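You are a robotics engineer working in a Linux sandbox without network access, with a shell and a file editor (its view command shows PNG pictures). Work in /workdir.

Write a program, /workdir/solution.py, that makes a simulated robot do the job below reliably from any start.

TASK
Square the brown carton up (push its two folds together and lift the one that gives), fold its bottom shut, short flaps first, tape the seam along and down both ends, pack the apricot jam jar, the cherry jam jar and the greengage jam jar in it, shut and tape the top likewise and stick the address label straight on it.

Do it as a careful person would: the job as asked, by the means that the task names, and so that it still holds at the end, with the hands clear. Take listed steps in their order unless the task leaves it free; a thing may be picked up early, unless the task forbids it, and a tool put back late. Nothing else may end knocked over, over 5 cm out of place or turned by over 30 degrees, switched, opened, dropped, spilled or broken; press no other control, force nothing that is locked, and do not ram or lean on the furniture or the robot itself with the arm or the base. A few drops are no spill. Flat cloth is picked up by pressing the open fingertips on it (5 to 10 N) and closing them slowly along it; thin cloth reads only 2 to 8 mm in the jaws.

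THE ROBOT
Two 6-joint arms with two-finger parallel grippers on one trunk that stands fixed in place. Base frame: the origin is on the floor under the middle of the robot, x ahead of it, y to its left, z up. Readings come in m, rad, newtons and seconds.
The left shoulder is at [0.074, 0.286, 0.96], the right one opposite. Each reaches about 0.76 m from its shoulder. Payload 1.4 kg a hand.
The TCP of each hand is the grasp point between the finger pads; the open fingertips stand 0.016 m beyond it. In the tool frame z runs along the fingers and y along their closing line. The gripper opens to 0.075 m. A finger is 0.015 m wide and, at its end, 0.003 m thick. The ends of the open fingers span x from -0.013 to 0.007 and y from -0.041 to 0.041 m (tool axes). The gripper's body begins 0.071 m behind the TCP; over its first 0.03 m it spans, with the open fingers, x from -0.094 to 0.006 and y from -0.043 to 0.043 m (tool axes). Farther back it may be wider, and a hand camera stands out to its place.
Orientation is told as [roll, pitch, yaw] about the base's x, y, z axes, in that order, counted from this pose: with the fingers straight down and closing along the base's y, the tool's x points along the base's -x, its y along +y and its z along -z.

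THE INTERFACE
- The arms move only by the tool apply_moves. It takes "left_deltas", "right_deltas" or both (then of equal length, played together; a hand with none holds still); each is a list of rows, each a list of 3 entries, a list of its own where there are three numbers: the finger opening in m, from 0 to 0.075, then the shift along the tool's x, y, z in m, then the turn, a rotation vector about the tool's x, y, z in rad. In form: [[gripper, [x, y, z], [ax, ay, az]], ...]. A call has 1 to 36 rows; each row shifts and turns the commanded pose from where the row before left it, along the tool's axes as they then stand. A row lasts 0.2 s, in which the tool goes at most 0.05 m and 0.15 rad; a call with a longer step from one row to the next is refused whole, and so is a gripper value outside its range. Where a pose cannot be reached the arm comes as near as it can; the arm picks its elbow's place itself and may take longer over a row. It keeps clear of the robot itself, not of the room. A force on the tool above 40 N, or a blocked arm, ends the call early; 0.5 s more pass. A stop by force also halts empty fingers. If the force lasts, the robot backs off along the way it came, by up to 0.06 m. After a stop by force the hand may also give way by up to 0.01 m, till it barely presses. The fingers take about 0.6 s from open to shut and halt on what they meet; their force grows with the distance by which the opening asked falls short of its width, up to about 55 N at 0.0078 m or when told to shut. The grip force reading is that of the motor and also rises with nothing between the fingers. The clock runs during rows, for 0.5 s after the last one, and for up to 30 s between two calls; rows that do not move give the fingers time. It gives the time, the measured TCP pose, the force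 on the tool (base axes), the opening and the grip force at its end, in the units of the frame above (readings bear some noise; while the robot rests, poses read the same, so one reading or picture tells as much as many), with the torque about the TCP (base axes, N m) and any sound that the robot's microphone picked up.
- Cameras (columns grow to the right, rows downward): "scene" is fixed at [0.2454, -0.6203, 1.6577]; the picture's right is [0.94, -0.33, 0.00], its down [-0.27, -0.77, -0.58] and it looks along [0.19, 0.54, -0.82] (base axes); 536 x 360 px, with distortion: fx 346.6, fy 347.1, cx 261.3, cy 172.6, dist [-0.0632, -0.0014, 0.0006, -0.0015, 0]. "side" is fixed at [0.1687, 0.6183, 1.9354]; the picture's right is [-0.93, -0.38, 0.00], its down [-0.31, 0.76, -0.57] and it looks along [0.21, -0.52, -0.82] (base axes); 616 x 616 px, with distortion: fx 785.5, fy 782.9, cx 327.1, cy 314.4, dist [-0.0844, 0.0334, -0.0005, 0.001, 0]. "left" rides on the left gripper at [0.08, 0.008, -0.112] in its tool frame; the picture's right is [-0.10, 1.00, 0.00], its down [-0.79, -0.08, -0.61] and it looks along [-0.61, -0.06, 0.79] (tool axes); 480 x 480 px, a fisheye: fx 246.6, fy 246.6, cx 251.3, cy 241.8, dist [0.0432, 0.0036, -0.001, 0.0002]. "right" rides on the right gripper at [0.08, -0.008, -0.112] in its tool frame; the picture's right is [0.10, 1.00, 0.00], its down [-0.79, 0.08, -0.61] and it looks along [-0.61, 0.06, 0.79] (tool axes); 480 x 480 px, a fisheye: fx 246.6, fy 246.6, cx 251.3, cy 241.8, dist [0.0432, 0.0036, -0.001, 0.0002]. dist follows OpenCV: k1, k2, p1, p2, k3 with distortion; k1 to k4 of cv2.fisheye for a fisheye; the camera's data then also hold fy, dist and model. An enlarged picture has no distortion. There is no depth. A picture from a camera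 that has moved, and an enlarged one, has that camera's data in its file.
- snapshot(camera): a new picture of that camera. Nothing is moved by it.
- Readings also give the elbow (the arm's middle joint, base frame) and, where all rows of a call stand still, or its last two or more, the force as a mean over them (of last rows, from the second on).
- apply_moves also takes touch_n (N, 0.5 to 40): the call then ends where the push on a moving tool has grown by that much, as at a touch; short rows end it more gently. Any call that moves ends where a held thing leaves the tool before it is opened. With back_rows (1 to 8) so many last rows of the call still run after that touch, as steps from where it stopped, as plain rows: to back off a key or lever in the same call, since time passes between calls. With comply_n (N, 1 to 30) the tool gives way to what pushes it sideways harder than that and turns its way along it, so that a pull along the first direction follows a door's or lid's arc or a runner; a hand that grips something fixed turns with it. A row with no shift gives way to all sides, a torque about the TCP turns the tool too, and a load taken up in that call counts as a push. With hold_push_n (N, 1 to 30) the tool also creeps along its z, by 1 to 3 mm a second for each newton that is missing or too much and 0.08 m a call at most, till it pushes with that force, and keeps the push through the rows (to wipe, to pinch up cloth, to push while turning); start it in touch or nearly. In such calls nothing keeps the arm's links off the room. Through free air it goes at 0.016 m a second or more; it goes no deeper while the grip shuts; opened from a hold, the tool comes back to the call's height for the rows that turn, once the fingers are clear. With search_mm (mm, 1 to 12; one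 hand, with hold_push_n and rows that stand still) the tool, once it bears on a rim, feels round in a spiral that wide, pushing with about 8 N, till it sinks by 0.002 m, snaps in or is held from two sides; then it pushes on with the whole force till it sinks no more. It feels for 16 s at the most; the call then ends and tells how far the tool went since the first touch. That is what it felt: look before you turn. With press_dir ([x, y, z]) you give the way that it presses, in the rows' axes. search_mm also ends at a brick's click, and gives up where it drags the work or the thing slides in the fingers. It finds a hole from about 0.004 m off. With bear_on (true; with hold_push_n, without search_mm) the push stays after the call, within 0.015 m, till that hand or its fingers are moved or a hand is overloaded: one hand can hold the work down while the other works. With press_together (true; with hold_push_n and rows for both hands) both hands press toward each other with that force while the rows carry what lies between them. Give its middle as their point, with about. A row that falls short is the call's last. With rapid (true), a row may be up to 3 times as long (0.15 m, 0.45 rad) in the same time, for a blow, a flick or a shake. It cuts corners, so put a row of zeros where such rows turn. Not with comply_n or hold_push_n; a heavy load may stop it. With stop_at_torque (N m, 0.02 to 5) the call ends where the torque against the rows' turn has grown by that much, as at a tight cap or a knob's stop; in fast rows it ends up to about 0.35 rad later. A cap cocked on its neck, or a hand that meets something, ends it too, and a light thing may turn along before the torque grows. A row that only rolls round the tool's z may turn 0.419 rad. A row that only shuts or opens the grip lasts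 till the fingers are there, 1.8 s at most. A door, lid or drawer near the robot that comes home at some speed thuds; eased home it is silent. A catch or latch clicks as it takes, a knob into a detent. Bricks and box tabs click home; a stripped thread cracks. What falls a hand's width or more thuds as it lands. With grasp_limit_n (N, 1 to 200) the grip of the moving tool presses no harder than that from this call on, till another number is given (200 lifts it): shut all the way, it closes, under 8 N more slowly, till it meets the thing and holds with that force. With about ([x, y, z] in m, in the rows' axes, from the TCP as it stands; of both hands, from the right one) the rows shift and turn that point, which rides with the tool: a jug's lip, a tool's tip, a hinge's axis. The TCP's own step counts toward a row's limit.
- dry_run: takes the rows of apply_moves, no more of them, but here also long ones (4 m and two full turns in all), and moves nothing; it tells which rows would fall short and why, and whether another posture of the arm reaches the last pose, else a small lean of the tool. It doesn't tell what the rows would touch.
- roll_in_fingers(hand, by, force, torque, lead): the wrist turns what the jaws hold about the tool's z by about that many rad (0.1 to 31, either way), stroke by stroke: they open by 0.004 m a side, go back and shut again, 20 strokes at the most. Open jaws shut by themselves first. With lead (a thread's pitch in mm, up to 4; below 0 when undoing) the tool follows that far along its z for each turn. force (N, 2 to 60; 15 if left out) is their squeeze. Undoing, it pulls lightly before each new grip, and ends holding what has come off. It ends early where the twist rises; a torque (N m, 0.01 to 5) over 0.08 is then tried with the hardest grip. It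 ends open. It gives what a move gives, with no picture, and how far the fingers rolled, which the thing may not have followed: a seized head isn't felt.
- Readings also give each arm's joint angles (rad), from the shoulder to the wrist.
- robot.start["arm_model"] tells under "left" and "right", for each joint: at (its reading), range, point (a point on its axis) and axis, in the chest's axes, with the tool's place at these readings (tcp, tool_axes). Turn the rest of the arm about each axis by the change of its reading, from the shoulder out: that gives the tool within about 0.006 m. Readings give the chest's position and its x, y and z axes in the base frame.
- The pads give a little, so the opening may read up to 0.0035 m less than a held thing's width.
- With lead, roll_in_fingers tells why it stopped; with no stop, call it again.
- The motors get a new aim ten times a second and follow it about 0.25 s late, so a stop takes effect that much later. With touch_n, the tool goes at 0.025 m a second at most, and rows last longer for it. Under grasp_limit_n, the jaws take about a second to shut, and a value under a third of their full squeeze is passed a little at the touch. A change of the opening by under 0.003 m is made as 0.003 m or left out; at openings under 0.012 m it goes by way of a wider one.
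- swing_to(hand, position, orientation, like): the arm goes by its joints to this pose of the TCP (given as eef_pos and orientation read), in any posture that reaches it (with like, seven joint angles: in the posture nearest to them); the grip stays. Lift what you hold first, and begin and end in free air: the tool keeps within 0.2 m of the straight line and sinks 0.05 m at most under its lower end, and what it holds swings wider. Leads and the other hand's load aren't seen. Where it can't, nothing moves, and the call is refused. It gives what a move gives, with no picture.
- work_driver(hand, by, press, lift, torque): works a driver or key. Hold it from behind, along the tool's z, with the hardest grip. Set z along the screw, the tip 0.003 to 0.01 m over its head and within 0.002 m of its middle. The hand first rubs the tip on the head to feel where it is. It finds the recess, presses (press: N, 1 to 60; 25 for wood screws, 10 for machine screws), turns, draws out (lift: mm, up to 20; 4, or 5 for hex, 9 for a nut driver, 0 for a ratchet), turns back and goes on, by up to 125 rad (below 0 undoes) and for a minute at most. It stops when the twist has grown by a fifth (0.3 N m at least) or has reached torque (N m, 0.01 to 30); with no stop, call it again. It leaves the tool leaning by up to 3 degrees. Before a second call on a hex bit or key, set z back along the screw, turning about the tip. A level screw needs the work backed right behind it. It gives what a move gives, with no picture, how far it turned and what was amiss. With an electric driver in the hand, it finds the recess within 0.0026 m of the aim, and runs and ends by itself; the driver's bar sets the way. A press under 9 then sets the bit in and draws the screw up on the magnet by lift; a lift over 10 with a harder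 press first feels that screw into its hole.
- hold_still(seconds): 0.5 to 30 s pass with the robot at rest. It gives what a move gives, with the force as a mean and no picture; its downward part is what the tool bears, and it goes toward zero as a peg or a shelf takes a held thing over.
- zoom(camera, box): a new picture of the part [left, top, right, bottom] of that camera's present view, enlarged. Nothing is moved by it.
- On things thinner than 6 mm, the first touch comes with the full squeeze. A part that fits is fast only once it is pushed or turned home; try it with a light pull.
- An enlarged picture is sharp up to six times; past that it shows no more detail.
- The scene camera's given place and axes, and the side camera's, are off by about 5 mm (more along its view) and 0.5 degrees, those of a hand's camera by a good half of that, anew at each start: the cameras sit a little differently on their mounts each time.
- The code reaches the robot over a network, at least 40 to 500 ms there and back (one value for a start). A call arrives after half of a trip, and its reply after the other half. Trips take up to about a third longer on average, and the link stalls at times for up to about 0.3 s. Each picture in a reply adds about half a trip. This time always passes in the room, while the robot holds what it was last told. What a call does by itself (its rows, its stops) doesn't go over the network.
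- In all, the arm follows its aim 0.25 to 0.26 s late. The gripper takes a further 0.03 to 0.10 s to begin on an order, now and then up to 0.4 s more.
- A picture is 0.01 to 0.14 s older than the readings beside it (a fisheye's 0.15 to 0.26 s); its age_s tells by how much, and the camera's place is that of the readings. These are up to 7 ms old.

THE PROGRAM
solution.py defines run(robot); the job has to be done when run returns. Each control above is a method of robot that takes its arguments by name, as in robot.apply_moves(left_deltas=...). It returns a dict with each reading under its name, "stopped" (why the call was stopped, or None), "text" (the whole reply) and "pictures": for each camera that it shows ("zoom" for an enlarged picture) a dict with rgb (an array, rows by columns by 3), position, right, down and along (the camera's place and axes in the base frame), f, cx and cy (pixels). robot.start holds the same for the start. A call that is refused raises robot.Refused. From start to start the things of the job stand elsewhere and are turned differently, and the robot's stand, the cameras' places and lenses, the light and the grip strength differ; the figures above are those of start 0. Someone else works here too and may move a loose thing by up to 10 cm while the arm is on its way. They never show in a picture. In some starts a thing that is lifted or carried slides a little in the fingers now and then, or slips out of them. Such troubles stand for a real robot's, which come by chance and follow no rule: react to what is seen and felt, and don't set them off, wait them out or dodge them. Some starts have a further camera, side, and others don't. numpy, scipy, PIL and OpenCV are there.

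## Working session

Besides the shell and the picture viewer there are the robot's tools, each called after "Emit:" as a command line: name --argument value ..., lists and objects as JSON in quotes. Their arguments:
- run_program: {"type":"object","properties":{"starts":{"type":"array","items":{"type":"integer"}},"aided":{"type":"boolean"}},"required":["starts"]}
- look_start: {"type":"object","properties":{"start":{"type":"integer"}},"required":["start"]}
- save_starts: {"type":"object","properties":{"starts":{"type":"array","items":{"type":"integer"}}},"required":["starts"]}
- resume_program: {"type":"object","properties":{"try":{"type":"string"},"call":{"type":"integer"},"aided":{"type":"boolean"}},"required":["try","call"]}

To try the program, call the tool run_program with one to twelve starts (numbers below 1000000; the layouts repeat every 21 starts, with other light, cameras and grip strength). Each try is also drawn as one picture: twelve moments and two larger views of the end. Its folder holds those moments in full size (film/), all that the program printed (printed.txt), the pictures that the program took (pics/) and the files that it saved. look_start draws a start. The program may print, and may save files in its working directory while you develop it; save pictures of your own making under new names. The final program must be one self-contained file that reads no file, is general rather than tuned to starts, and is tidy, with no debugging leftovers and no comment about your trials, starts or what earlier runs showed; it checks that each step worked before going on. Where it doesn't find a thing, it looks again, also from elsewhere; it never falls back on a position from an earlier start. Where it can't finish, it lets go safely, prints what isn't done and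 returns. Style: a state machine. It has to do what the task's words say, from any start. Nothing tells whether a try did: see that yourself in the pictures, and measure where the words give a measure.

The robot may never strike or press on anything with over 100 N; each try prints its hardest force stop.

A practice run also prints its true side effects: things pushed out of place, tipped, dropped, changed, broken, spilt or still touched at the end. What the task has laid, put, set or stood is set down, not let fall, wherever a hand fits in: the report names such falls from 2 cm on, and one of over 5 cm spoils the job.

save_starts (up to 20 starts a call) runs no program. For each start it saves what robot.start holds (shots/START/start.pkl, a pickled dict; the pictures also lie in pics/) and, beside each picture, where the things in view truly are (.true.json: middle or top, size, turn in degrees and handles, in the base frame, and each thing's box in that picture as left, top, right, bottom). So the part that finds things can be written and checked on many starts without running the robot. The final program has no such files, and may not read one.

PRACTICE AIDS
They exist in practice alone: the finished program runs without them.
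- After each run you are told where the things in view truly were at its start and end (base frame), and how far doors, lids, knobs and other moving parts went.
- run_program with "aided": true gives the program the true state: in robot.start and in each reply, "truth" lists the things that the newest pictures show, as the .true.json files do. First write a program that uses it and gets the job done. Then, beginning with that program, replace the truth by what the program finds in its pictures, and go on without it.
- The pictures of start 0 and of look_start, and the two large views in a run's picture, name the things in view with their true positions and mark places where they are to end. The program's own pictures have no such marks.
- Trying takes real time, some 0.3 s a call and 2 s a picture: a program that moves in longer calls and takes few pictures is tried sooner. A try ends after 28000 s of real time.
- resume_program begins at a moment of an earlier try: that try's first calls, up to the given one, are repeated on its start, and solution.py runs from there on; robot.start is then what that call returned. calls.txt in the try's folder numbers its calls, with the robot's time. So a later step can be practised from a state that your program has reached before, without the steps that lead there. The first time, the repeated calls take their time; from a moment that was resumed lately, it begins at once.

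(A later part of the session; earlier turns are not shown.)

Emit:
run_program --starts '[43,44,45,46,47,48,49,53,55,58,59,62]' --aided true

```text
start 43: the program crashed; ended at 806 s after 451 calls; force stops 0; side effects: parcel label is still touched; picture: runs/099_start43/film.png
truly, at the start (base frame, m): brown carton middle [0.502, 0.131, 0.742], turned -94.0 degrees; apricot jam jar middle [0.5, -0.219, 0.782], turned 177.0 degrees; brown carton inside top [0.46, 0.134, 0.818], turned -94.0 degrees; cherry jam jar middle [0.39, -0.214, 0.782], turned 177.0 degrees; greengage jam jar middle [0.441, -0.302, 0.782], turned 177.0 degrees; address label middle [0.413, 0.355, 0.815], turned -121.0 degrees; brown carton left bottom flap middle [0.422, 0.167, 0.748], turned to 0.0 degrees (shut 90.0, open 0.0); brown carton front bottom flap middle [0.416, 0.137, 0.742], turned to 0.0 degrees (shut 90.0, open 0.0); brown carton back bottom flap middle [0.405, -0.012, 0.751], turned to 0.0 degrees (shut 90.0, open 0.0); brown carton left wall middle [0.505, 0.161, 0.748], turned to 2.0 degrees (shut 90.0, open 0.0); brown carton right bottom flap middle [0.406, -0.042, 0.744], turned to -0.0 degrees (shut 90.0, open 0.0); label feeder middle [0.435, 0.342, 0.777], turned -121.0 degrees; brown carton back wall middle [0.491, -0.019, 0.751], turned to 178.0 degrees (shut 90.0, open 0.0); brown carton right wall middle [0.489, -0.049, 0.744], turned to 2.0 degrees (shut 90.0, open 0.0); brown carton left top flap middle [0.587, 0.155, 0.748], turned to 0.0 degrees (shut 90.0, open 0.0); brown carton front top flap middle [0.588, 0.124, 0.742], turned to 0.0 degrees (shut 90.0, open 0.0)
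truly, at the end (base frame, m): brown carton middle [0.416, -0.033, 0.79], turned 152.0 degrees; address label middle [0.396, 0.362, 0.928], turned -119.0 degrees; label feeder middle [0.435, 0.342, 0.777], turned -121.0 degrees; brown carton right top flap middle [0.39, 0.067, 0.834], turned to 90.0 degrees (shut 90.0, open 0.0); brown carton right wall middle [0.357, 0.084, 0.79], turned to 89.8 degrees (shut 90.0, open 0.0); brown carton back wall middle [0.487, 0.103, 0.79], turned to 90.2 degrees (shut 90.0, open 0.0); brown carton back top flap middle [0.469, 0.069, 0.838], turned to 90.3 degrees (shut 90.0, open 0.0); brown carton right bottom flap middle [0.39, 0.067, 0.745], turned to 89.7 degrees (shut 90.0, open 0.0); jam board middle [0.443, -0.257, 0.746], turned 177.0 degrees; brown carton back bottom flap middle [0.469, 0.069, 0.742], turned to 90.0 degrees (shut 90.0, open 0.0); brown carton front top flap middle [0.433, 0.0, 0.838], turned to 89.3 degrees (shut 90.0, open 0.0); brown carton left top flap middle [0.512, 0.003, 0.834], turned to 90.0 degrees (shut 90.0, open 0.0)
truly, parts that move: brown carton left bottom flap turns from 90 (shut) to 0 (open) degrees: 0 at the start, -0.1 to 100.8 on the way, 89.7 at the end; brown carton front bottom flap turns from 90 (shut) to 0 (open) degrees: 0 at the start, -0.8 to 90.3 on the way, 90 at the end; brown carton back bottom flap turns from 90 (shut) to 0 (open) degrees: 0 at the start, -9.2 to 90.3 on the way, 90 at the end; brown carton left wall turns from 90 (shut) to 0 (open) degrees: 2 at the start, 2 to 135 on the way, 89.8 at the end; brown carton right bottom flap turns from 90 (shut) to 0 (open) degrees: -0 at the start, -0.1 to 94.7 on the way, 89.7 at the end; brown carton back wall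 turns from 90 (shut) to 0 (open) degrees: 178 at the start, 45 to 178 on the way, 90.2 at the end; brown carton right wall turns from 90 (shut) to 0 (open) degrees: 2 at the start, 2 to 89.9 on the way, 89.8 at the end; brown carton left top flap turns from 90 (shut) to 0 (open) degrees: 0 at the start, -1.9 to 94 on the way, 90 at the end
WATCHDOG
  File "<frozen runpy>", line 203, in _run_module_as_main
  File "<frozen runpy>", line 88, in _run_code
  File "solution.py", line 2032, in run
    _run(robot)
  File "solution.py", line 2008, in run
    trail.append(b.state); b.state = getattr(b, b.state)()
  File "solution.py", line 1774, in fetch_label
    self.move(left=[pinching(label, slant, tilt, back=.015).but(Z * .02), pinching(label, slant, tilt).but(vec(-.01, 0, .14))], speed=.1)
  File "solution.py", line 1875, in move
    why = Job.move(self, *a, **k)
  File "solution.py", line 257, in move
    stopped, reached = self.play(ways, speed, rest, options or {})
  File "solution.py", line 300, in play
    reply = self.call('apply_moves', **rows, **options)
  File "solution.py", line 1865, in call
    r = Job.call(self, name, **args); self.n += 1; self.last = r
  File "solution.py", line 242, in call
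    reply = getattr(self.robot, name)(**args)
    nap()
  File "solution.py", line 2020, in bark
    print('WATCHDOG', flush=True); traceback.print_stack(); raise SystemExit(1)
wall 2450 s

start 44: the program crashed; ended at 886 s after 440 calls; force stops 0; side effects: parcel back top is still touched; parcel gun is still touched; picture: runs/099_start44/film.png
truly, at the start (base frame, m): brown carton middle [0.51, 0.142, 0.742], turned -65.0 degrees; apricot jam jar middle [0.446, -0.224, 0.782], turned -88.0 degrees; brown carton inside top [0.471, 0.124, 0.818], turned -65.0 degrees; cherry jam jar middle [0.45, -0.333, 0.782], turned -88.0 degrees; greengage jam jar middle [0.533, -0.276, 0.782], turned -88.0 degrees; address label middle [0.426, 0.375, 0.815], turned -92.0 degrees; label feeder middle [0.452, 0.374, 0.777], turned -92.0 degrees; jam board middle [0.488, -0.277, 0.746], turned -88.0 degrees; brown carton left bottom flap middle [0.422, 0.134, 0.748], turned to 0.0 degrees (shut 90.0, open 0.0); brown carton left wall middle [0.497, 0.169, 0.748], turned to 2.0 degrees (shut 90.0, open 0.0)
truly, at the end (base frame, m): brown carton middle [0.427, -0.074, 0.79], turned 147.0 degrees; apricot jam jar middle [0.526, -0.042, 0.777], turned 148.0 degrees; cherry jam jar middle [0.471, -0.006, 0.773], turned 148.0 degrees; address label middle [0.426, 0.375, 0.815], turned -92.0 degrees; brown carton back top flap middle [0.489, 0.024, 0.838], turned to 90.3 degrees (shut 90.0, open 0.0); brown carton back wall middle [0.509, 0.056, 0.79], turned to 90.6 degrees (shut 90.0, open 0.0); red tape gun middle [0.321, 0.096, 0.975], turned -37.0 degrees; brown carton right top flap middle [0.411, 0.029, 0.834], turned to 90.0 degrees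 (shut 90.0, open 0.0); brown carton left top flap middle [0.525, -0.047, 0.834], turned to 90.0 degrees (shut 90.0, open 0.0); brown carton front top flap middle [0.447, -0.042, 0.838], turned to 90.0 degrees (shut 90.0, open 0.0); brown carton right wall middle [0.379, 0.049, 0.79], turned to 89.4 degrees (shut 90.0, open 0.0); brown carton left bottom flap middle [0.525, -0.047, 0.745], turned to 89.7 degrees (shut 90.0, open 0.0); brown carton left wall middle [0.558, -0.067, 0.79], turned to 89.4 degrees (shut 90.0, open 0.0); label feeder middle [0.452, 0.374, 0.777], turned -92.0 degrees; jam board middle [0.488, -0.277, 0.746], turned -88.0 degrees; carton leaflet middle [0.914, 0.077, 0.873], turned -88.0 degrees
truly, parts that move: brown carton left bottom flap turns from 90 (shut) to 0 (open) degrees: 0 at the start, -0.2 to 100 on the way, 89.7 at the end; brown carton left wall turns from 90 (shut) to 0 (open) degrees: 2 at the start, 2 to 135 on the way, 89.4 at the end; brown carton front bottom flap turns from 90 (shut) to 0 (open) degrees: 0 at the start, -1.5 to 90.3 on the way, 90 at the end; brown carton left top flap turns from 90 (shut) to 0 (open) degrees: 0 at the start, -2.1 to 96.1 on the way, 90 at the end; brown carton front top flap turns from 90 (shut) to 0 (open) degrees: 0 at the start, -1.9 to 90.3 on the way, 90 at the end; brown carton right bottom flap turns from 90 (shut) to 0 (open) degrees: -0 at the start, -0.2 to 91.6 on the way, 89.7 at the end; brown carton back bottom flap turns from 90 (shut) to 0 (open) degrees: 0 at the start, -8.3 to 90.3 on the way, 90 at the end; brown carton back wall turns from 90 (shut) to 0 (open) degrees: 178 at the start, 45 to 178 on the way, 90.6 at the end
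WATCHDOG
  File "<frozen runpy>", line 203, in _run_module_as_main
  File "<frozen runpy>", line 88, in _run_code
  File "solution.py", line 2032, in run
    _run(robot)
  File "solution.py", line 2008, in run
    trail.append(b.state); b.state = getattr(b, b.state)()
  File "solution.py", line 1574, in tape_near_end
    self.roll(-.098 - .006 * step, level + .003 - .001 * step, 54, 1.2, 6)
  File "solution.py", line 1508, in roll
    stopped = self.move(right=aim.but(box.Q @ (self.trim * free)), left=self.held.but(force=self.held.force + box.e * push * .7), speed=.05)
  File "solution.py", line 1875, in move
    why = Job.move(self, *a, **k)
  File "solution.py", line 257, in move
    stopped, reached = self.play(ways, speed, rest, options or {})
  File "solution.py", line 300, in play
    reply = self.call('apply_moves', **rows, **options)
  File "solution.py", line 1865, in call
    r = Job.call(self, name, **args); self.n += 1; self.last = r
  File "solution.py", line 242, in call
    reply = getattr(self.robot, name)(**args)
    nap()
  File "solution.py", line 2020, in bark
    print('WATCHDOG', flush=True); traceback.print_stack(); raise SystemExit(1)
wall 2450 s

start 45: the program crashed; ended at 872 s after 461 calls; force stops 0; side effects: none; picture: runs/099_start45/film.png
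truly, at the start (base frame, m): brown carton middle [0.45, 0.075, 0.742], turned -90.0 degrees; apricot jam jar middle [0.346, -0.297, 0.782], turned -89.0 degrees; brown carton inside top [0.408, 0.075, 0.818], turned -90.0 degrees; cherry jam jar middle [0.348, -0.407, 0.782], turned -89.0 degrees; greengage jam jar middle [0.432, -0.351, 0.782], turned -89.0 degrees; address label middle [0.348, 0.296, 0.815], turned -113.0 degrees; brown carton left bottom flap middle [0.368, 0.105, 0.748], turned to 0.0 degrees (shut 90.0, open 0.0); brown carton front bottom flap middle [0.364, 0.075, 0.742], turned to 0.0 degrees (shut 90.0, open 0.0); jam board middle [0.387, -0.351, 0.746], turned -89.0 degrees; brown carton back bottom flap middle [0.364, -0.075, 0.751], turned to 0.0 degrees (shut 90.0, open 0.0); brown carton left wall middle [0.45, 0.105, 0.748], turned to 2.0 degrees (shut 90.0, open 0.0); label feeder middle [0.372, 0.285, 0.777], turned -113.0 degrees; brown carton back wall middle [0.45, -0.075, 0.751], turned to 178.0 degrees (shut 90.0, open 0.0); brown carton left top flap middle [0.533, 0.105, 0.748], turned to 0.0 degrees (shut 90.0, open 0.0); brown carton front top flap middle [0.537, 0.075, 0.742], turned to 0.0 degrees (shut 90.0, open 0.0); brown carton back top flap middle [0.537, -0.075, 0.751], turned to 0.0 degrees (shut 90.0, open 0.0)
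truly, at the end (base frame, m): brown carton middle [0.407, -0.077, 0.79], turned 150.0 degrees; address label middle [0.467, 0.095, 0.77], turned -120.0 degrees; brown carton back top flap middle [0.464, 0.024, 0.838], turned to 90.3 degrees (shut 90.0, open 0.0); brown carton right top flap middle [0.385, 0.024, 0.834], turned to 90.0 degrees (shut 90.0, open 0.0); brown carton front top flap middle [0.426, -0.044, 0.838], turned to 90.3 degrees (shut 90.0, open 0.0); brown carton left top flap middle [0.504, -0.044, 0.834], turned to 90.0 degrees (shut 90.0, open 0.0); brown carton back wall middle [0.483, 0.057, 0.79], turned to 90.3 degrees (shut 90.0, open 0.0); brown carton right wall middle [0.352, 0.043, 0.79], turned to 89.7 degrees (shut 90.0, open 0.0); brown carton left wall middle [0.538, -0.063, 0.79], turned to 89.7 degrees (shut 90.0, open 0.0); label feeder middle [0.372, 0.285, 0.777], turned -113.0 degrees; jam board middle [0.387, -0.351, 0.746], turned -89.0 degrees; red tape gun middle [0.629, -0.303, 0.769], turned -90.0 degrees; carton leaflet middle [0.824, -0.012, 0.873], turned -97.0 degrees
truly, parts that move: brown carton left bottom flap turns from 90 (shut) to 0 (open) degrees: 0 at the start, 0 to 97.3 on the way, 89.7 at the end; brown carton front bottom flap turns from 90 (shut) to 0 (open) degrees: 0 at the start, -0.3 to 90.3 on the way, 90 at the end; brown carton back bottom flap turns from 90 (shut) to 0 (open) degrees: 0 at the start, -11.6 to 90.3 on the way, 90 at the end; brown carton left wall turns from 90 (shut) to 0 (open) degrees: 2 at the start, 2 to 135 on the way, 89.7 at the end; brown carton back wall turns from 90 (shut) to 0 (open) degrees: 178 at the start, 45 to 178 on the way, 90.3 at the end; brown carton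 left top flap turns from 90 (shut) to 0 (open) degrees: 0 at the start, -1.5 to 96 on the way, 90 at the end; brown carton front top flap turns from 90 (shut) to 0 (open) degrees: 0 at the start, -1.9 to 90.3 on the way, 90.3 at the end; brown carton back top flap turns from 90 (shut) to 0 (open) degrees: 0 at the start, -0.8 to 90.3 on the way, 90.3 at the end
WATCHDOG
  File "<frozen runpy>", line 203, in _run_module_as_main
  File "<frozen runpy>", line 88, in _run_code
  File "solution.py", line 2032, in run
    _run(robot)
  File "solution.py", line 2008, in run
    trail.append(b.state); b.state = getattr(b, b.state)()
  File "solution.py", line 1790, in stick
    self.settle('left')
  File "solution.py", line 345, in settle
    self.move(rest=1, **{arm.hand: arm.aim for arm in off})
  File "solution.py", line 1875, in move
    why = Job.move(self, *a, **k)
  File "solution.py", line 257, in move
    stopped, reached = self.play(ways, speed, rest, options or {})
  File "solution.py", line 300, in play
    reply = self.call('apply_moves', **rows, **options)
  File "solution.py", line 1865, in call
    r = Job.call(self, name, **args); self.n += 1; self.last = r
  File "solution.py", line 242, in call
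    reply = getattr(self.robot, name)(**args)
    nap()
  File "solution.py", line 2020, in bark
    print('WATCHDOG', flush=True); traceback.print_stack(); raise SystemExit(1)
wall 2450 s

start 46: the program crashed; ended at 859 s after 418 calls; force stops 0; side effects: parcel gun is still touched; picture: runs/099_start46/film.png
truly, at the start (base frame, m): apricot jam jar middle [0.418, -0.24, 0.782], turned -80.0 degrees; brown carton inside top [0.458, 0.125, 0.818], turned -90.0 degrees; cherry jam jar middle [0.437, -0.348, 0.782], turned -80.0 degrees; greengage jam jar middle [0.511, -0.279, 0.782], turned -80.0 degrees; address label middle [0.424, 0.35, 0.815], turned -90.0 degrees; label feeder middle [0.45, 0.35, 0.777], turned -90.0 degrees; jam board middle [0.467, -0.287, 0.746], turned -80.0 degrees; brown carton left bottom flap middle [0.418, 0.155, 0.748], turned to 0.0 degrees (shut 90.0, open 0.0); brown carton front bottom flap middle [0.414, 0.125, 0.742], turned to 0.0 degrees (shut 90.0, open 0.0); brown carton left wall middle [0.5, 0.155, 0.748], turned to 2.0 degrees (shut 90.0, open 0.0)
truly, at the end (base frame, m): brown carton middle [0.449, -0.053, 0.79], turned 147.0 degrees; apricot jam jar middle [0.555, -0.024, 0.777], turned 157.0 degrees; cherry jam jar middle [0.502, 0.012, 0.775], turned 158.0 degrees; address label middle [0.424, 0.35, 0.815], turned -90.0 degrees; red tape gun middle [0.65, -0.088, 1.038], turned -179.0 degrees; brown carton right top flap middle [0.433, 0.05, 0.836], turned to 87.2 degrees (shut 90.0, open 0.0); brown carton front top flap middle [0.46, -0.036, 0.871], turned to 31.6 degrees (shut 90.0, open 0.0); brown carton back top flap middle [0.516, 0.053, 0.863], turned to 48.2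 degrees (shut 90.0, open 0.0); brown carton right wall middle [0.401, 0.07, 0.79], turned to 89.4 degrees (shut 90.0, open 0.0); brown carton left top flap middle [0.548, -0.026, 0.837], turned to 86.3 degrees (shut 90.0, open 0.0); brown carton back wall middle [0.532, 0.077, 0.79], turned to 90.6 degrees (shut 90.0, open 0.0); brown carton left wall middle [0.58, -0.046, 0.79], turned to 89.4 degrees (shut 90.0, open 0.0); brown carton left bottom flap middle [0.548, -0.026, 0.745], turned to 89.7 degrees (shut 90.0, open 0.0); label feeder middle [0.45, 0.35, 0.777], turned -90.0 degrees; carton leaflet middle [0.84, 0.05, 0.873], turned -90.0 degrees; jam board middle [0.467, -0.287, 0.746], turned -80.0 degrees
truly, parts that move: brown carton left bottom flap turns from 90 (shut) to 0 (open) degrees: 0 at the start, -0.5 to 102 on the way, 89.7 at the end; brown carton front bottom flap turns from 90 (shut) to 0 (open) degrees: 0 at the start, -1.6 to 90.3 on the way, 90 at the end; brown carton left wall turns from 90 (shut) to 0 (open) degrees: 2 at the start, 2 to 135 on the way, 89.4 at the end; brown carton right bottom flap turns from 90 (shut) to 0 (open) degrees: -0 at the start, -0.1 to 97.6 on the way, 89.7 at the end; brown carton back bottom flap turns from 90 (shut) to 0 (open) degrees: 0 at the start, -10.1 to 90.3 on the way, 90 at the end; brown carton left top flap turns from 90 (shut) to 0 (open) degrees: 0 at the start, -1.5 to 95.7 on the way, 86.3 at the end; brown carton right wall turns from 90 (shut) to 0 (open) degrees: 2 at the start, 2 to 135 on the way, 89.4 at the end; brown carton back wall turns from 90 (shut) to 0 (open) degrees: 178 at the start, 45 to 178 on the way, 90.6 at the end
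WATCHDOG
  File "<frozen runpy>", line 203, in _run_module_as_main
  File "<frozen runpy>", line 88, in _run_code
  File "solution.py", line 2032, in run
    _run(robot)
  File "solution.py", line 2008, in run
    trail.append(b.state); b.state = getattr(b, b.state)()
  File "solution.py", line 1455, in aim_gun
    box = self.box = self.close_in(BOX, self.box.but(skew=0), ('left',), ready, plays=(0, 0, 45, 45))
  File "solution.py", line 964, in close_in
    self.settle(*ways)
  File "solution.py", line 345, in settle
    self.move(rest=1, **{arm.hand: arm.aim for arm in off})
  File "solution.py", line 1875, in move
    why = Job.move(self, *a, **k)
  File "solution.py", line 257, in move
    stopped, reached = self.play(ways, speed, rest, options or {})
  File "solution.py", line 300, in play
    reply = self.call('apply_moves', **rows, **options)
  File "solution.py", line 1865, in call
    r = Job.call(self, name, **args); self.n += 1; self.last = r
  File "solution.py", line 242, in call
    reply = getattr(self.robot, name)(**args)
    nap()
  File "solution.py", line 2020, in bark
    print('WATCHDOG', flush=True); traceback.print_stack(); raise SystemExit(1)
wall 2450 s

start 47: the program ran to its end; ended at 69 s after 34 calls; force stops 0; side effects: none; picture: runs/099_start47/film.png
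truly, at the start (base frame, m): apricot jam jar middle [0.476, -0.195, 0.782], turned -136.0 degrees; brown carton inside top [0.467, 0.19, 0.818], turned -82.0 degrees; cherry jam jar middle [0.397, -0.271, 0.782], turned -136.0 degrees; greengage jam jar middle [0.495, -0.295, 0.782], turned -136.0 degrees; address label middle [0.376, 0.398, 0.815], turned -95.0 degrees; brown carton left bottom flap middle [0.423, 0.214, 0.748], turned to 0.0 degrees (shut 90.0, open 0.0); brown carton front bottom flap middle [0.423, 0.184, 0.742], turned to 0.0 degrees (shut 90.0, open 0.0); brown carton back bottom flap middle [0.444, 0.036, 0.751], turned to 0.0 degrees (shut 90.0, open 0.0); brown carton right bottom flap middle [0.452, 0.006, 0.744], turned to -0.0 degrees (shut 90.0, open 0.0); brown carton left wall middle [0.504, 0.226, 0.748], turned to 2.0 degrees (shut 90.0, open 0.0); label feeder middle [0.402, 0.396, 0.777], turned -95.0 degrees; brown carton back wall middle [0.53, 0.048, 0.751], turned to 178.0 degrees (shut 90.0, open 0.0); jam board middle [0.464, -0.262, 0.746], turned -136.0 degrees; brown carton right wall middle [0.534, 0.018, 0.744], turned to 2.0 degrees (shut 90.0, open 0.0); brown carton left top flap middle [0.586, 0.238, 0.748], turned to 0.0 degrees (shut 90.0, open 0.0); brown carton front top flap middle [0.594, 0.208, 0.742], turned to 0.0 degrees (shut 90.0, open 0.0)
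truly, at the end (base frame, m): brown carton middle [0.508, 0.196, 0.742], turned -82.0 degrees; apricot jam jar middle [0.476, -0.195, 0.782], turned -136.0 degrees; brown carton inside top [0.467, 0.19, 0.818], turned -82.0 degrees; cherry jam jar middle [0.397, -0.271, 0.782], turned -136.0 degrees; greengage jam jar middle [0.495, -0.295, 0.782], turned -136.0 degrees; address label middle [0.376, 0.398, 0.815], turned -95.0 degrees; label feeder middle [0.402, 0.396, 0.777], turned -95.0 degrees; brown carton left bottom flap middle [0.423, 0.214, 0.748], turned to 0.0 degrees (shut 90.0, open 0.0); jam board middle [0.464, -0.262, 0.746], turned -136.0 degrees; brown carton front bottom flap middle [0.423, 0.184, 0.742], turned to 0.0 degrees (shut 90.0, open 0.0); brown carton left wall middle [0.504, 0.226, 0.748], turned to 2.0 degrees (shut 90.0, open 0.0)
truly, parts that move: brown carton left bottom flap turns from 90 (shut) to 0 (open) degrees: 0 at the start, 0 to 0 on the way, 0 at the end; brown carton front bottom flap turns from 90 (shut) to 0 (open) degrees: 0 at the start, 0 to 0 on the way, 0 at the end; brown carton back bottom flap turns from 90 (shut) to 0 (open) degrees: 0 at the start, 0 to 0 on the way, 0 at the end; brown carton right bottom flap turns from 90 (shut) to 0 (open) degrees: -0 at the start, -0 to -0 on the way, -0 at the end; brown carton left wall turns from 90 (shut) to 0 (open) degrees: 2 at the start, 2 to 2 on the way, 2 at the end; brown carton back wall turns from 90 (shut) to 0 (open) degrees: 178 at the start, 178 to 178 on the way, 178 at the end; brown carton right wall turns from 90 (shut) to 0 (open) degrees: 2 at the start, 2 to 2 on the way, 2 at the end; brown carton left top flap turns from 90 (shut) to 0 (open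) degrees: 0 at the start, 0 to 0 on the way, 0 at the end
TROUBLE survey 29 cannot find the tape gun
END survey t=69.3 retries {} undone 9 ['square the carton up', 'fold the bottom shut']
wall 125 s

start 48: the program crashed; ended at 822 s after 513 calls; force stops 0; side effects: parcel right top is still touched; parcel gun is still touched; parcel back top is still touched; parcel front top is still touched; picture: runs/099_start48/film.png
truly, at the start (base frame, m): apricot jam jar middle [0.395, -0.294, 0.782], turned -87.0 degrees; brown carton inside top [0.494, 0.086, 0.819], turned -91.0 degrees; cherry jam jar middle [0.4, -0.404, 0.782], turned -87.0 degrees; greengage jam jar middle [0.483, -0.345, 0.782], turned -87.0 degrees; address label middle [0.405, 0.274, 0.815], turned -93.0 degrees; brown carton right bottom flap middle [0.45, -0.093, 0.744], turned to -0.0 degrees (shut 90.0, open 0.0); brown carton back bottom flap middle [0.446, -0.063, 0.751], turned to 0.0 degrees (shut 90.0, open 0.0); jam board middle [0.438, -0.347, 0.746], turned -87.0 degrees; brown carton front bottom flap middle [0.449, 0.087, 0.742], turned to 0.0 degrees (shut 90.0, open 0.0); brown carton left bottom flap middle [0.454, 0.117, 0.748], turned to 0.0 degrees (shut 90.0, open 0.0); brown carton right wall middle [0.532, -0.095, 0.744], turned to 2.0 degrees (shut 90.0, open 0.0); brown carton back wall middle [0.533, -0.065, 0.751], turned to 178.0 degrees (shut 90.0, open 0.0); label feeder middle [0.431, 0.272, 0.777], turned -93.0 degrees; brown carton left wall middle [0.536, 0.115, 0.748], turned to 2.0 degrees (shut 90.0, open 0.0); brown carton right top flap middle [0.614, -0.096, 0.744], turned to -0.0 degrees (shut 90.0, open 0.0); brown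 carton back top flap middle [0.619, -0.066, 0.751], turned to 0.4 degrees (shut 90.0, open 0.0)
truly, at the end (base frame, m): brown carton middle [0.432, -0.022, 0.79], turned 136.0 degrees; apricot jam jar middle [0.538, -0.012, 0.777], turned 138.0 degrees; cherry jam jar middle [0.494, 0.043, 0.773], turned 144.0 degrees; address label middle [0.405, 0.274, 0.815], turned -93.0 degrees; brown carton right top flap middle [0.435, 0.084, 0.82], turned to 111.2 degrees (shut 90.0, open 0.0); brown carton right wall middle [0.409, 0.108, 0.79], turned to 89.4 degrees (shut 90.0, open 0.0); red tape gun middle [0.629, -0.089, 1.007], turned 168.0 degrees; brown carton front top flap middle [0.436, -0.017, 0.876], turned to 9.0 degrees (shut 90.0, open 0.0); brown carton back top flap middle [0.527, 0.077, 0.872], turned to 25.6 degrees (shut 90.0, open 0.0); brown carton back wall middle [0.539, 0.089, 0.79], turned to 90.6 degrees (shut 90.0, open 0.0); brown carton left top flap middle [0.535, -0.015, 0.839], turned to 82.5 degrees (shut 90.0, open 0.0); brown carton left bottom flap middle [0.534, -0.014, 0.745], turned to 89.7 degrees (shut 90.0, open 0.0); label feeder middle [0.431, 0.272, 0.777], turned -93.0 degrees; brown carton left wall middle [0.562, -0.041, 0.79], turned to 89.4 degrees (shut 90.0, open 0.0); carton leaflet middle [0.863, 0.002, 0.873], turned -86.0 degrees; jam board middle [0.438, -0.347, 0.746], turned -87.0 degrees
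truly, parts that move: brown carton right bottom flap turns from 90 (shut) to 0 (open) degrees: -0 at the start, -0.1 to 97.3 on the way, 89.7 at the end; brown carton back bottom flap turns from 90 (shut) to 0 (open) degrees: 0 at the start, -10.3 to 90.3 on the way, 90 at the end; brown carton front bottom flap turns from 90 (shut) to 0 (open) degrees: 0 at the start, -1.6 to 90.3 on the way, 90 at the end; brown carton left bottom flap turns from 90 (shut) to 0 (open) degrees: 0 at the start, 0 to 98.4 on the way, 89.7 at the end; brown carton right wall turns from 90 (shut) to 0 (open) degrees: 2 at the start, 2 to 135 on the way, 89.4 at the end; brown carton back wall turns from 90 (shut) to 0 (open) degrees: 178 at the start, 45 to 178 on the way, 90.6 at the end; brown carton left wall turns from 90 (shut) to 0 (open) degrees: 2 at the start, 2 to 135 on the way, 89.4 at the end; brown carton right top flap turns from 90 (shut) to 0 (open) degrees: -0 at the start, -0.1 to 111.2 on the way, 111.2 at the end
WATCHDOG
  File "<frozen runpy>", line 203, in _run_module_as_main
  File "<frozen runpy>", line 88, in _run_code
  File "solution.py", line 2032, in run
    _run(robot)
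  File "solution.py", line 2008, in run
    trail.append(b.state); b.state = getattr(b, b.state)()
  File "solution.py", line 1501, in feel_top
    self.move(right=[beside(.08, .04), self.roller(self.box, .125, .04, -5)], speed=.12)
  File "solution.py", line 1875, in move
    why = Job.move(self, *a, **k)
  File "solution.py", line 257, in move
    stopped, reached = self.play(ways, speed, rest, options or {})
  File "solution.py", line 300, in play
    reply = self.call('apply_moves', **rows, **options)
  File "solution.py", line 1865, in call
    r = Job.call(self, name, **args); self.n += 1; self.last = r
  File "solution.py", line 242, in call
    reply = getattr(self.robot, name)(**args)
    nap()
  File "solution.py", line 2020, in bark
    print('WATCHDOG', flush=True); traceback.print_stack(); raise SystemExit(1)
wall 2450 s

start 49: the program crashed; ended at 869 s after 451 calls; force stops 0; side effects: none; picture: runs/099_start49/film.png
truly, at the start (base frame, m): brown carton middle [0.407, 0.108, 0.742], turned -77.0 degrees; apricot jam jar middle [0.352, -0.3, 0.782], turned -87.0 degrees; brown carton inside top [0.366, 0.098, 0.818], turned -77.0 degrees; cherry jam jar middle [0.359, -0.41, 0.782], turned -87.0 degrees; greengage jam jar middle [0.44, -0.35, 0.782], turned -87.0 degrees; address label middle [0.359, 0.315, 0.815], turned -83.0 degrees; label feeder middle [0.385, 0.318, 0.777], turned -83.0 degrees; jam board middle [0.395, -0.353, 0.746], turned -87.0 degrees; brown carton left bottom flap middle [0.32, 0.119, 0.748], turned to 0.0 degrees (shut 90.0, open 0.0); brown carton left wall middle [0.401, 0.137, 0.748], turned to 2.0 degrees (shut 90.0, open 0.0); brown carton left top flap middle [0.481, 0.156, 0.748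], turned to 0.0 degrees (shut 90.0, open 0.0); brown carton front bottom flap middle [0.323, 0.088, 0.742], turned to 0.0 degrees (shut 90.0, open 0.0); brown carton front top flap middle [0.491, 0.128, 0.742], turned to 0.0 degrees (shut 90.0, open 0.0)
truly, at the end (base frame, m): brown carton middle [0.424, -0.077, 0.79], turned 151.0 degrees; address label middle [0.359, 0.315, 0.815], turned -83.0 degrees; red tape gun middle [0.621, -0.288, 0.769], turned -89.0 degrees; brown carton right top flap middle [0.4, 0.023, 0.834], turned to 90.0 degrees (shut 90.0, open 0.0); brown carton front top flap middle [0.442, -0.044, 0.838], turned to 90.1 degrees (shut 90.0, open 0.0); brown carton back top flap middle [0.478, 0.025, 0.838], turned to 90.3 degrees (shut 90.0, open 0.0); brown carton right wall middle [0.366, 0.042, 0.79], turned to 89.8 degrees (shut 90.0, open 0.0); brown carton left wall middle [0.554, -0.06, 0.79], turned to 89.8 degrees (shut 90.0, open 0.0); brown carton left top flap middle [0.52, -0.042, 0.834], turned to 90.0 degrees (shut 90.0, open 0.0); brown carton back wall middle [0.497, 0.058, 0.79], turned to 90.2 degrees (shut 90.0, open 0.0); jam board middle [0.395, -0.353, 0.746], turned -87.0 degrees; carton leaflet middle [0.83, -0.017, 0.873], turned -78.0 degrees; label feeder middle [0.385, 0.318, 0.777], turned -83.0 degrees
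truly, parts that move: brown carton left bottom flap turns from 90 (shut) to 0 (open) degrees: 0 at the start, -0.3 to 102.3 on the way, 89.7 at the end; brown carton left wall turns from 90 (shut) to 0 (open) degrees: 2 at the start, 2 to 135 on the way, 89.8 at the end; brown carton left top flap turns from 90 (shut) to 0 (open) degrees: 0 at the start, -2.3 to 100 on the way, 90 at the end; brown carton front bottom flap turns from 90 (shut) to 0 (open) degrees: 0 at the start, -1.9 to 90.3 on the way, 90 at the end; brown carton front top flap turns from 90 (shut) to 0 (open) degrees: 0 at the start, -1.9 to 90.3 on the way, 90.1 at the end; brown carton right bottom flap turns from 90 (shut) to 0 (open) degrees: -0 at the start, -0.1 to 95.2 on the way, 89.7 at the end; brown carton back bottom flap turns from 90 (shut) to 0 (open) degrees: 0 at the start, -9.2 to 90.3 on the way, 90 at the end; brown carton right wall turns from 90 (shut) to 0 (open) degrees: 2 at the start, 2 to 135 on the way, 89.8 at the end
WATCHDOG
  File "<frozen runpy>", line 203, in _run_module_as_main
  File "<frozen runpy>", line 88, in _run_code
  File "solution.py", line 2032, in run
    _run(robot)
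  File "solution.py", line 2008, in run
    trail.append(b.state); b.state = getattr(b, b.state)()
  File "solution.py", line 1630, in return_gun
    self.gun = self.find(GUN, self.gun, 'right')
  File "solution.py", line 1977, in find
    def find(self, kind, guess, *hands, **options): return self.checked(kind, Job.find(self, kind, guess, *hands, **options), guess, options)
  File "solution.py", line 930, in find
    pictures = self.look(*cameras)
  File "solution.py", line 909, in look
    return [self.picture(camera) for camera in cameras]
  File "solution.py", line 1928, in picture
    p = Job.picture(self, camera); q = {k: v for k, v in p.items() if k != 'edges'}
  File "solution.py", line 902, in picture
    picture = self.call('snapshot', camera=camera)['pictures'][camera]
  File "solution.py", line 1865, in call
    r = Job.call(self, name, **args); self.n += 1; self.last = r
  File "solution.py", line 242, in call
    reply = getattr(self.robot, name)(**args)
    nap()
  File "solution.py", line 2020, in bark
    print('WATCHDOG', flush=True); traceback.print_stack(); raise SystemExit(1)
wall 2450 s

start 53: the program crashed; ended at 828 s after 519 calls; force stops 0; side effects: parcel back top is still touched; parcel gun is still touched; picture: runs/099_start53/film.png
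truly, at the start (base frame, m): brown carton middle [0.415, 0.065, 0.742], turned -86.0 degrees; apricot jam jar middle [0.379, -0.288, 0.782], turned -112.0 degrees; brown carton inside top [0.373, 0.062, 0.818], turned -86.0 degrees; cherry jam jar middle [0.338, -0.39, 0.782], turned -112.0 degrees; greengage jam jar middle [0.438, -0.371, 0.782], turned -112.0 degrees; address label middle [0.373, 0.281, 0.815], turned -97.0 degrees; label feeder middle [0.399, 0.278, 0.777], turned -97.0 degrees; jam board middle [0.396, -0.354, 0.746], turned -112.0 degrees; brown carton left bottom flap middle [0.33, 0.089, 0.748], turned to 0.0 degrees (shut 90.0, open 0.0); brown carton left wall middle [0.412, 0.095, 0.748], turned to 2.0 degrees (shut 90.0, open 0.0); brown carton front bottom flap middle [0.328, 0.059, 0.742], turned to 0.0 degrees (shut 90.0, open 0.0); brown carton left top flap middle [0.494, 0.102, 0.748], turned to 0.0 degrees (shut 90.0, open 0.0)
truly, at the end (base frame, m): brown carton middle [0.411, -0.073, 0.79], turned 148.0 degrees; apricot jam jar middle [0.511, -0.045, 0.777], turned 124.0 degrees; cherry jam jar middle [0.455, -0.011, 0.773], turned 123.0 degrees; address label middle [0.373, 0.281, 0.815], turned -97.0 degrees; brown carton back top flap middle [0.472, 0.025, 0.838], turned to 90.3 degrees (shut 90.0, open 0.0); brown carton back wall middle [0.493, 0.057, 0.79], turned to 90.3 degrees (shut 90.0, open 0.0); red tape gun middle [0.302, 0.096, 0.927], turned -34.0 degrees; brown carton right top flap middle [0.394, 0.029, 0.834], turned to 90.0 degrees (shut 90.0, open 0.0); brown carton left top flap middle [0.51, -0.045, 0.834], turned to 90.0 degrees (shut 90.0, open 0.0); brown carton front top flap middle [0.431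, -0.041, 0.838], turned to 90.2 degrees (shut 90.0, open 0.0); brown carton right wall middle [0.361, 0.05, 0.79], turned to 89.7 degrees (shut 90.0, open 0.0); brown carton right bottom flap middle [0.394, 0.029, 0.745], turned to 89.7 degrees (shut 90.0, open 0.0); brown carton left bottom flap middle [0.51, -0.045, 0.745], turned to 89.7 degrees (shut 90.0, open 0.0); brown carton left wall middle [0.542, -0.065, 0.79], turned to 89.7 degrees (shut 90.0, open 0.0); brown carton front bottom flap middle [0.431, -0.041, 0.742], turned to 90.0 degrees (shut 90.0, open 0.0); label feeder middle [0.399, 0.278, 0.777], turned -97.0 degrees
truly, parts that move: brown carton left bottom flap turns from 90 (shut) to 0 (open) degrees: 0 at the start, -0.8 to 100.5 on the way, 89.7 at the end; brown carton left wall turns from 90 (shut) to 0 (open) degrees: 2 at the start, 2 to 135 on the way, 89.7 at the end; brown carton front bottom flap turns from 90 (shut) to 0 (open) degrees: 0 at the start, -1.9 to 90.3 on the way, 90 at the end; brown carton left top flap turns from 90 (shut) to 0 (open) degrees: 0 at the start, -2.8 to 98.9 on the way, 90 at the end; brown carton right bottom flap turns from 90 (shut) to 0 (open) degrees: -0 at the start, -0.1 to 96.1 on the way, 89.7 at the end; brown carton back bottom flap turns from 90 (shut) to 0 (open) degrees: 0 at the start, -9.7 to 90.3 on the way, 90 at the end; brown carton right wall turns from 90 (shut) to 0 (open) degrees: 2 at the start, 2 to 89.9 on the way, 89.7 at the end; brown carton back wall turns from 90 (shut) to 0 (open) degrees: 178 at the start, 45 to 178 on the way, 90.3 at the end
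WATCHDOG
  File "<frozen runpy>", line 203, in _run_module_as_main
  File "<frozen runpy>", line 88, in _run_code
  File "solution.py", line 2032, in run
    _run(robot)
  File "solution.py", line 2008, in run
    trail.append(b.state); b.state = getattr(b, b.state)()
  File "solution.py", line 1585, in tape_near_end
    self.roll(wall, edge - .046, lean, -2, 0)
  File "solution.py", line 1508, in roll
    stopped = self.move(right=aim.but(box.Q @ (self.trim * free)), left=self.held.but(force=self.held.force + box.e * push * .7), speed=.05)
  File "solution.py", line 1875, in move
    why = Job.move(self, *a, **k)
  File "solution.py", line 257, in move
    stopped, reached = self.play(ways, speed, rest, options or {})
  File "solution.py", line 300, in play
    reply = self.call('apply_moves', **rows, **options)
  File "solution.py", line 1865, in call
    r = Job.call(self, name, **args); self.n += 1; self.last = r
  File "solution.py", line 242, in call
    reply = getattr(self.robot, name)(**args)
    nap()
  File "solution.py", line 2020, in bark
    print('WATCHDOG', flush=True); traceback.print_stack(); raise SystemExit(1)
wall 2450 s

start 55: the program ran to its end; ended at 385 s after 225 calls; force stops 0; side effects: none; picture: runs/099_start55/film.png
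truly, at the start (base frame, m): brown carton middle [0.531, 0.063, 0.742], turned -90.0 degrees; apricot jam jar middle [0.507, -0.369, 0.782], turned -172.0 degrees; brown carton inside top [0.489, 0.063, 0.818], turned -90.0 degrees; cherry jam jar middle [0.398, -0.384, 0.782], turned -172.0 degrees; greengage jam jar middle [0.464, -0.461, 0.782], turned -172.0 degrees; address label middle [0.401, 0.263, 0.815], turned -105.0 degrees; brown carton back bottom flap middle [0.444, -0.087, 0.751], turned to 0.0 degrees (shut 90.0, open 0.0); brown carton left bottom flap middle [0.448, 0.093, 0.748], turned to 0.0 degrees (shut 90.0, open 0.0); brown carton front bottom flap middle [0.444, 0.063, 0.742], turned to 0.0 degrees (shut 90.0, open 0.0); brown carton right wall middle [0.531, -0.117, 0.744], turned to 2.0 degrees (shut 90.0, open 0.0); brown carton back wall middle [0.531, -0.087, 0.751], turned to 178.0 degrees (shut 90.0, open 0.0); label feeder middle [0.426, 0.257, 0.777], turned -105.0 degrees; jam board middle [0.458, -0.416, 0.746], turned -172.0 degrees; brown carton left wall middle [0.531, 0.093, 0.748], turned to 2.0 degrees (shut 90.0, open 0.0); brown carton back top flap middle [0.617, -0.087, 0.751], turned to 0.0 degrees (shut 90.0, open 0.0); red tape gun middle [0.67, -0.345, 0.769], turned -90.0 degrees
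truly, at the end (base frame, m): brown carton middle [0.425, -0.078, 0.864], turned -23.0 degrees; apricot jam jar middle [0.507, -0.369, 0.782], turned -172.0 degrees; brown carton inside top [0.455, -0.007, 0.906], turned -23.0 degrees; cherry jam jar middle [0.398, -0.384, 0.782], turned -172.0 degrees; greengage jam jar middle [0.464, -0.461, 0.782], turned -172.0 degrees; address label middle [0.401, 0.263, 0.815], turned -105.0 degrees; jam board middle [0.458, -0.416, 0.746], turned -172.0 degrees; label feeder middle [0.426, 0.257, 0.777], turned -105.0 degrees
truly, parts that move: brown carton back bottom flap turns from 90 (shut) to 0 (open) degrees: 0 at the start, -9 to 90.3 on the way, 90.3 at the end; brown carton left bottom flap turns from 90 (shut) to 0 (open) degrees: 0 at the start, -1.2 to 98 on the way, 89.9 at the end; brown carton front bottom flap turns from 90 (shut) to 0 (open) degrees: 0 at the start, -1.8 to 90.3 on the way, 90.2 at the end; brown carton right wall turns from 90 (shut) to 0 (open) degrees: 2 at the start, 2 to 135 on the way, 89.7 at the end; brown carton back wall turns from 90 (shut) to 0 (open) degrees: 178 at the start, 45 to 178 on the way, 90.3 at the end; brown carton left wall turns from 90 (shut) to 0 (open) degrees: 2 at the start, 2 to 135 on the way, 89.7 at the end; brown carton back top flap turns from 90 (shut) to 0 (open) degrees: 0 at the start, -1.1 to 1.9 on the way, -0 at the end; brown carton right bottom flap turns from 90 (shut) to 0 (open) degrees: -0 at the start, -0.3 to 94.3 on the way, 89.9 at the end
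TROUBLE return_gun 220 cannot find the tape gun
END return_gun t=384.6 retries {} undone 6 ['pack the apricot jam jar', 'pack the cherry jam jar']
wall 867 s

start 58: the program crashed; ended at 845 s after 439 calls; force stops 0; side effects: parcel back top is still touched; parcel gun is still touched; picture: runs/099_start58/film.png
truly, at the start (base frame, m): brown carton middle [0.461, 0.055, 0.742], turned -97.0 degrees; apricot jam jar middle [0.486, -0.424, 0.782], turned 99.0 degrees; brown carton inside top [0.419, 0.061, 0.818], turned -97.0 degrees; cherry jam jar middle [0.469, -0.315, 0.782], turned 99.0 degrees; greengage jam jar middle [0.394, -0.383, 0.782], turned 99.0 degrees; address label middle [0.42, 0.284, 0.815], turned -73.0 degrees; label feeder middle [0.445, 0.291, 0.777], turned -73.0 degrees; jam board middle [0.438, -0.376, 0.746], turned 99.0 degrees; brown carton left bottom flap middle [0.383, 0.096, 0.748], turned to 0.0 degrees (shut 90.0, open 0.0); brown carton front bottom flap middle [0.376, 0.067, 0.742], turned to 0.0 degrees (shut 90.0, open 0.0); brown carton left wall middle [0.465, 0.085, 0.748], turned to 2.0 degrees (shut 90.0, open 0.0)
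truly, at the end (base frame, m): brown carton middle [0.421, -0.082, 0.79], turned 149.0 degrees; apricot jam jar middle [0.518, -0.049, 0.777], turned -18.0 degrees; cherry jam jar middle [0.462, -0.016, 0.773], turned -23.0 degrees; greengage jam jar middle [0.411, 0.018, 0.777], turned 155.0 degrees; address label middle [0.42, 0.284, 0.815], turned -73.0 degrees; brown carton back top flap middle [0.48, 0.017, 0.838], turned to 90.3 degrees (shut 90.0, open 0.0); brown carton back wall middle [0.5, 0.05, 0.79], turned to 90.5 degrees (shut 90.0, open 0.0); red tape gun middle [0.39, 0.031, 0.993], turned -31.0 degrees; brown carton right top flap middle [0.402, 0.019, 0.834], turned to 90.0 degrees (shut 90.0, open 0.0); brown carton left top flap middle [0.519, -0.052, 0.834], turned to 90.0 degrees (shut 90.0, open 0.0); brown carton front top flap middle [0.441, -0.05, 0.838], turned to 90.2 degrees (shut 90.0, open 0.0); brown carton right wall middle [0.369, 0.039, 0.79], turned to 89.5 degrees (shut 90.0, open 0.0); brown carton right bottom flap middle [0.402, 0.019, 0.745], turned to 89.7 degrees (shut 90.0, open 0.0); brown carton left bottom flap middle [0.519, -0.052, 0.745], turned to 89.7 degrees (shut 90.0, open 0.0); brown carton left wall middle [0.552, -0.071, 0.79], turned to 89.5 degrees (shut 90.0, open 0.0); label feeder middle [0.445, 0.291, 0.777], turned -73.0 degrees
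truly, parts that move: brown carton left bottom flap turns from 90 (shut) to 0 (open) degrees: 0 at the start, -0.3 to 96.8 on the way, 89.7 at the end; brown carton front bottom flap turns from 90 (shut) to 0 (open) degrees: 0 at the start, -2.4 to 90.3 on the way, 90 at the end; brown carton left wall turns from 90 (shut) to 0 (open) degrees: 2 at the start, 2 to 135 on the way, 89.5 at the end; brown carton right bottom flap turns from 90 (shut) to 0 (open) degrees: -0 at the start, -0.1 to 94.9 on the way, 89.7 at the end; brown carton back bottom flap turns from 90 (shut) to 0 (open) degrees: 0 at the start, -10.5 to 90.3 on the way, 90 at the end; brown carton right wall turns from 90 (shut) to 0 (open) degrees: 2 at the start, 2 to 135 on the way, 89.5 at the end; brown carton back wall turns from 90 (shut) to 0 (open) degrees: 178 at the start, 45 to 178 on the way, 90.5 at the end; brown carton right top flap turns from 90 (shut) to 0 (open) degrees: -0 at the start, -0 to 98 on the way, 90 at the end
WATCHDOG
  File "<frozen runpy>", line 203, in _run_module_as_main
  File "<frozen runpy>", line 88, in _run_code
  File "solution.py", line 2032, in run
    _run(robot)
  File "solution.py", line 2008, in run
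    trail.append(b.state); b.state = getattr(b, b.state)()
  File "solution.py", line 1562, in tape_seam
    if not (self.lay((.03, RADIUS, 0, 0, 2), (-.015, RADIUS, 16, 1.2, 9)) and self.lay((-.012, RADIUS, 16, 0, 2), (-.05, RADIUS, 36, 1.2, 9))):
  File "solution.py", line 1521, in lay
    if not all(self.roll(*step) for step in [back] * 2 * (number > 0) + list(steps)):
  File "solution.py", line 1521, in <genexpr>
    if not all(self.roll(*step) for step in [back] * 2 * (number > 0) + list(steps)):
  File "solution.py", line 1508, in roll
    stopped = self.move(right=aim.but(box.Q @ (self.trim * free)), left=self.held.but(force=self.held.force + box.e * push * .7), speed=.05)
  File "solution.py", line 1875, in move
    why = Job.move(self, *a, **k)
  File "solution.py", line 257, in move
    stopped, reached = self.play(ways, speed, rest, options or {})
  File "solution.py", line 300, in play
    reply = self.call('apply_moves', **rows, **options)
  File "solution.py", line 1865, in call
    r = Job.call(self, name, **args); self.n += 1; self.last = r
  File "solution.py", line 242, in call
    reply = getattr(self.robot, name)(**args)
    nap()
  File "solution.py", line 2020, in bark
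    print('WATCHDOG', flush=True); traceback.print_stack(); raise SystemExit(1)
wall 2450 s

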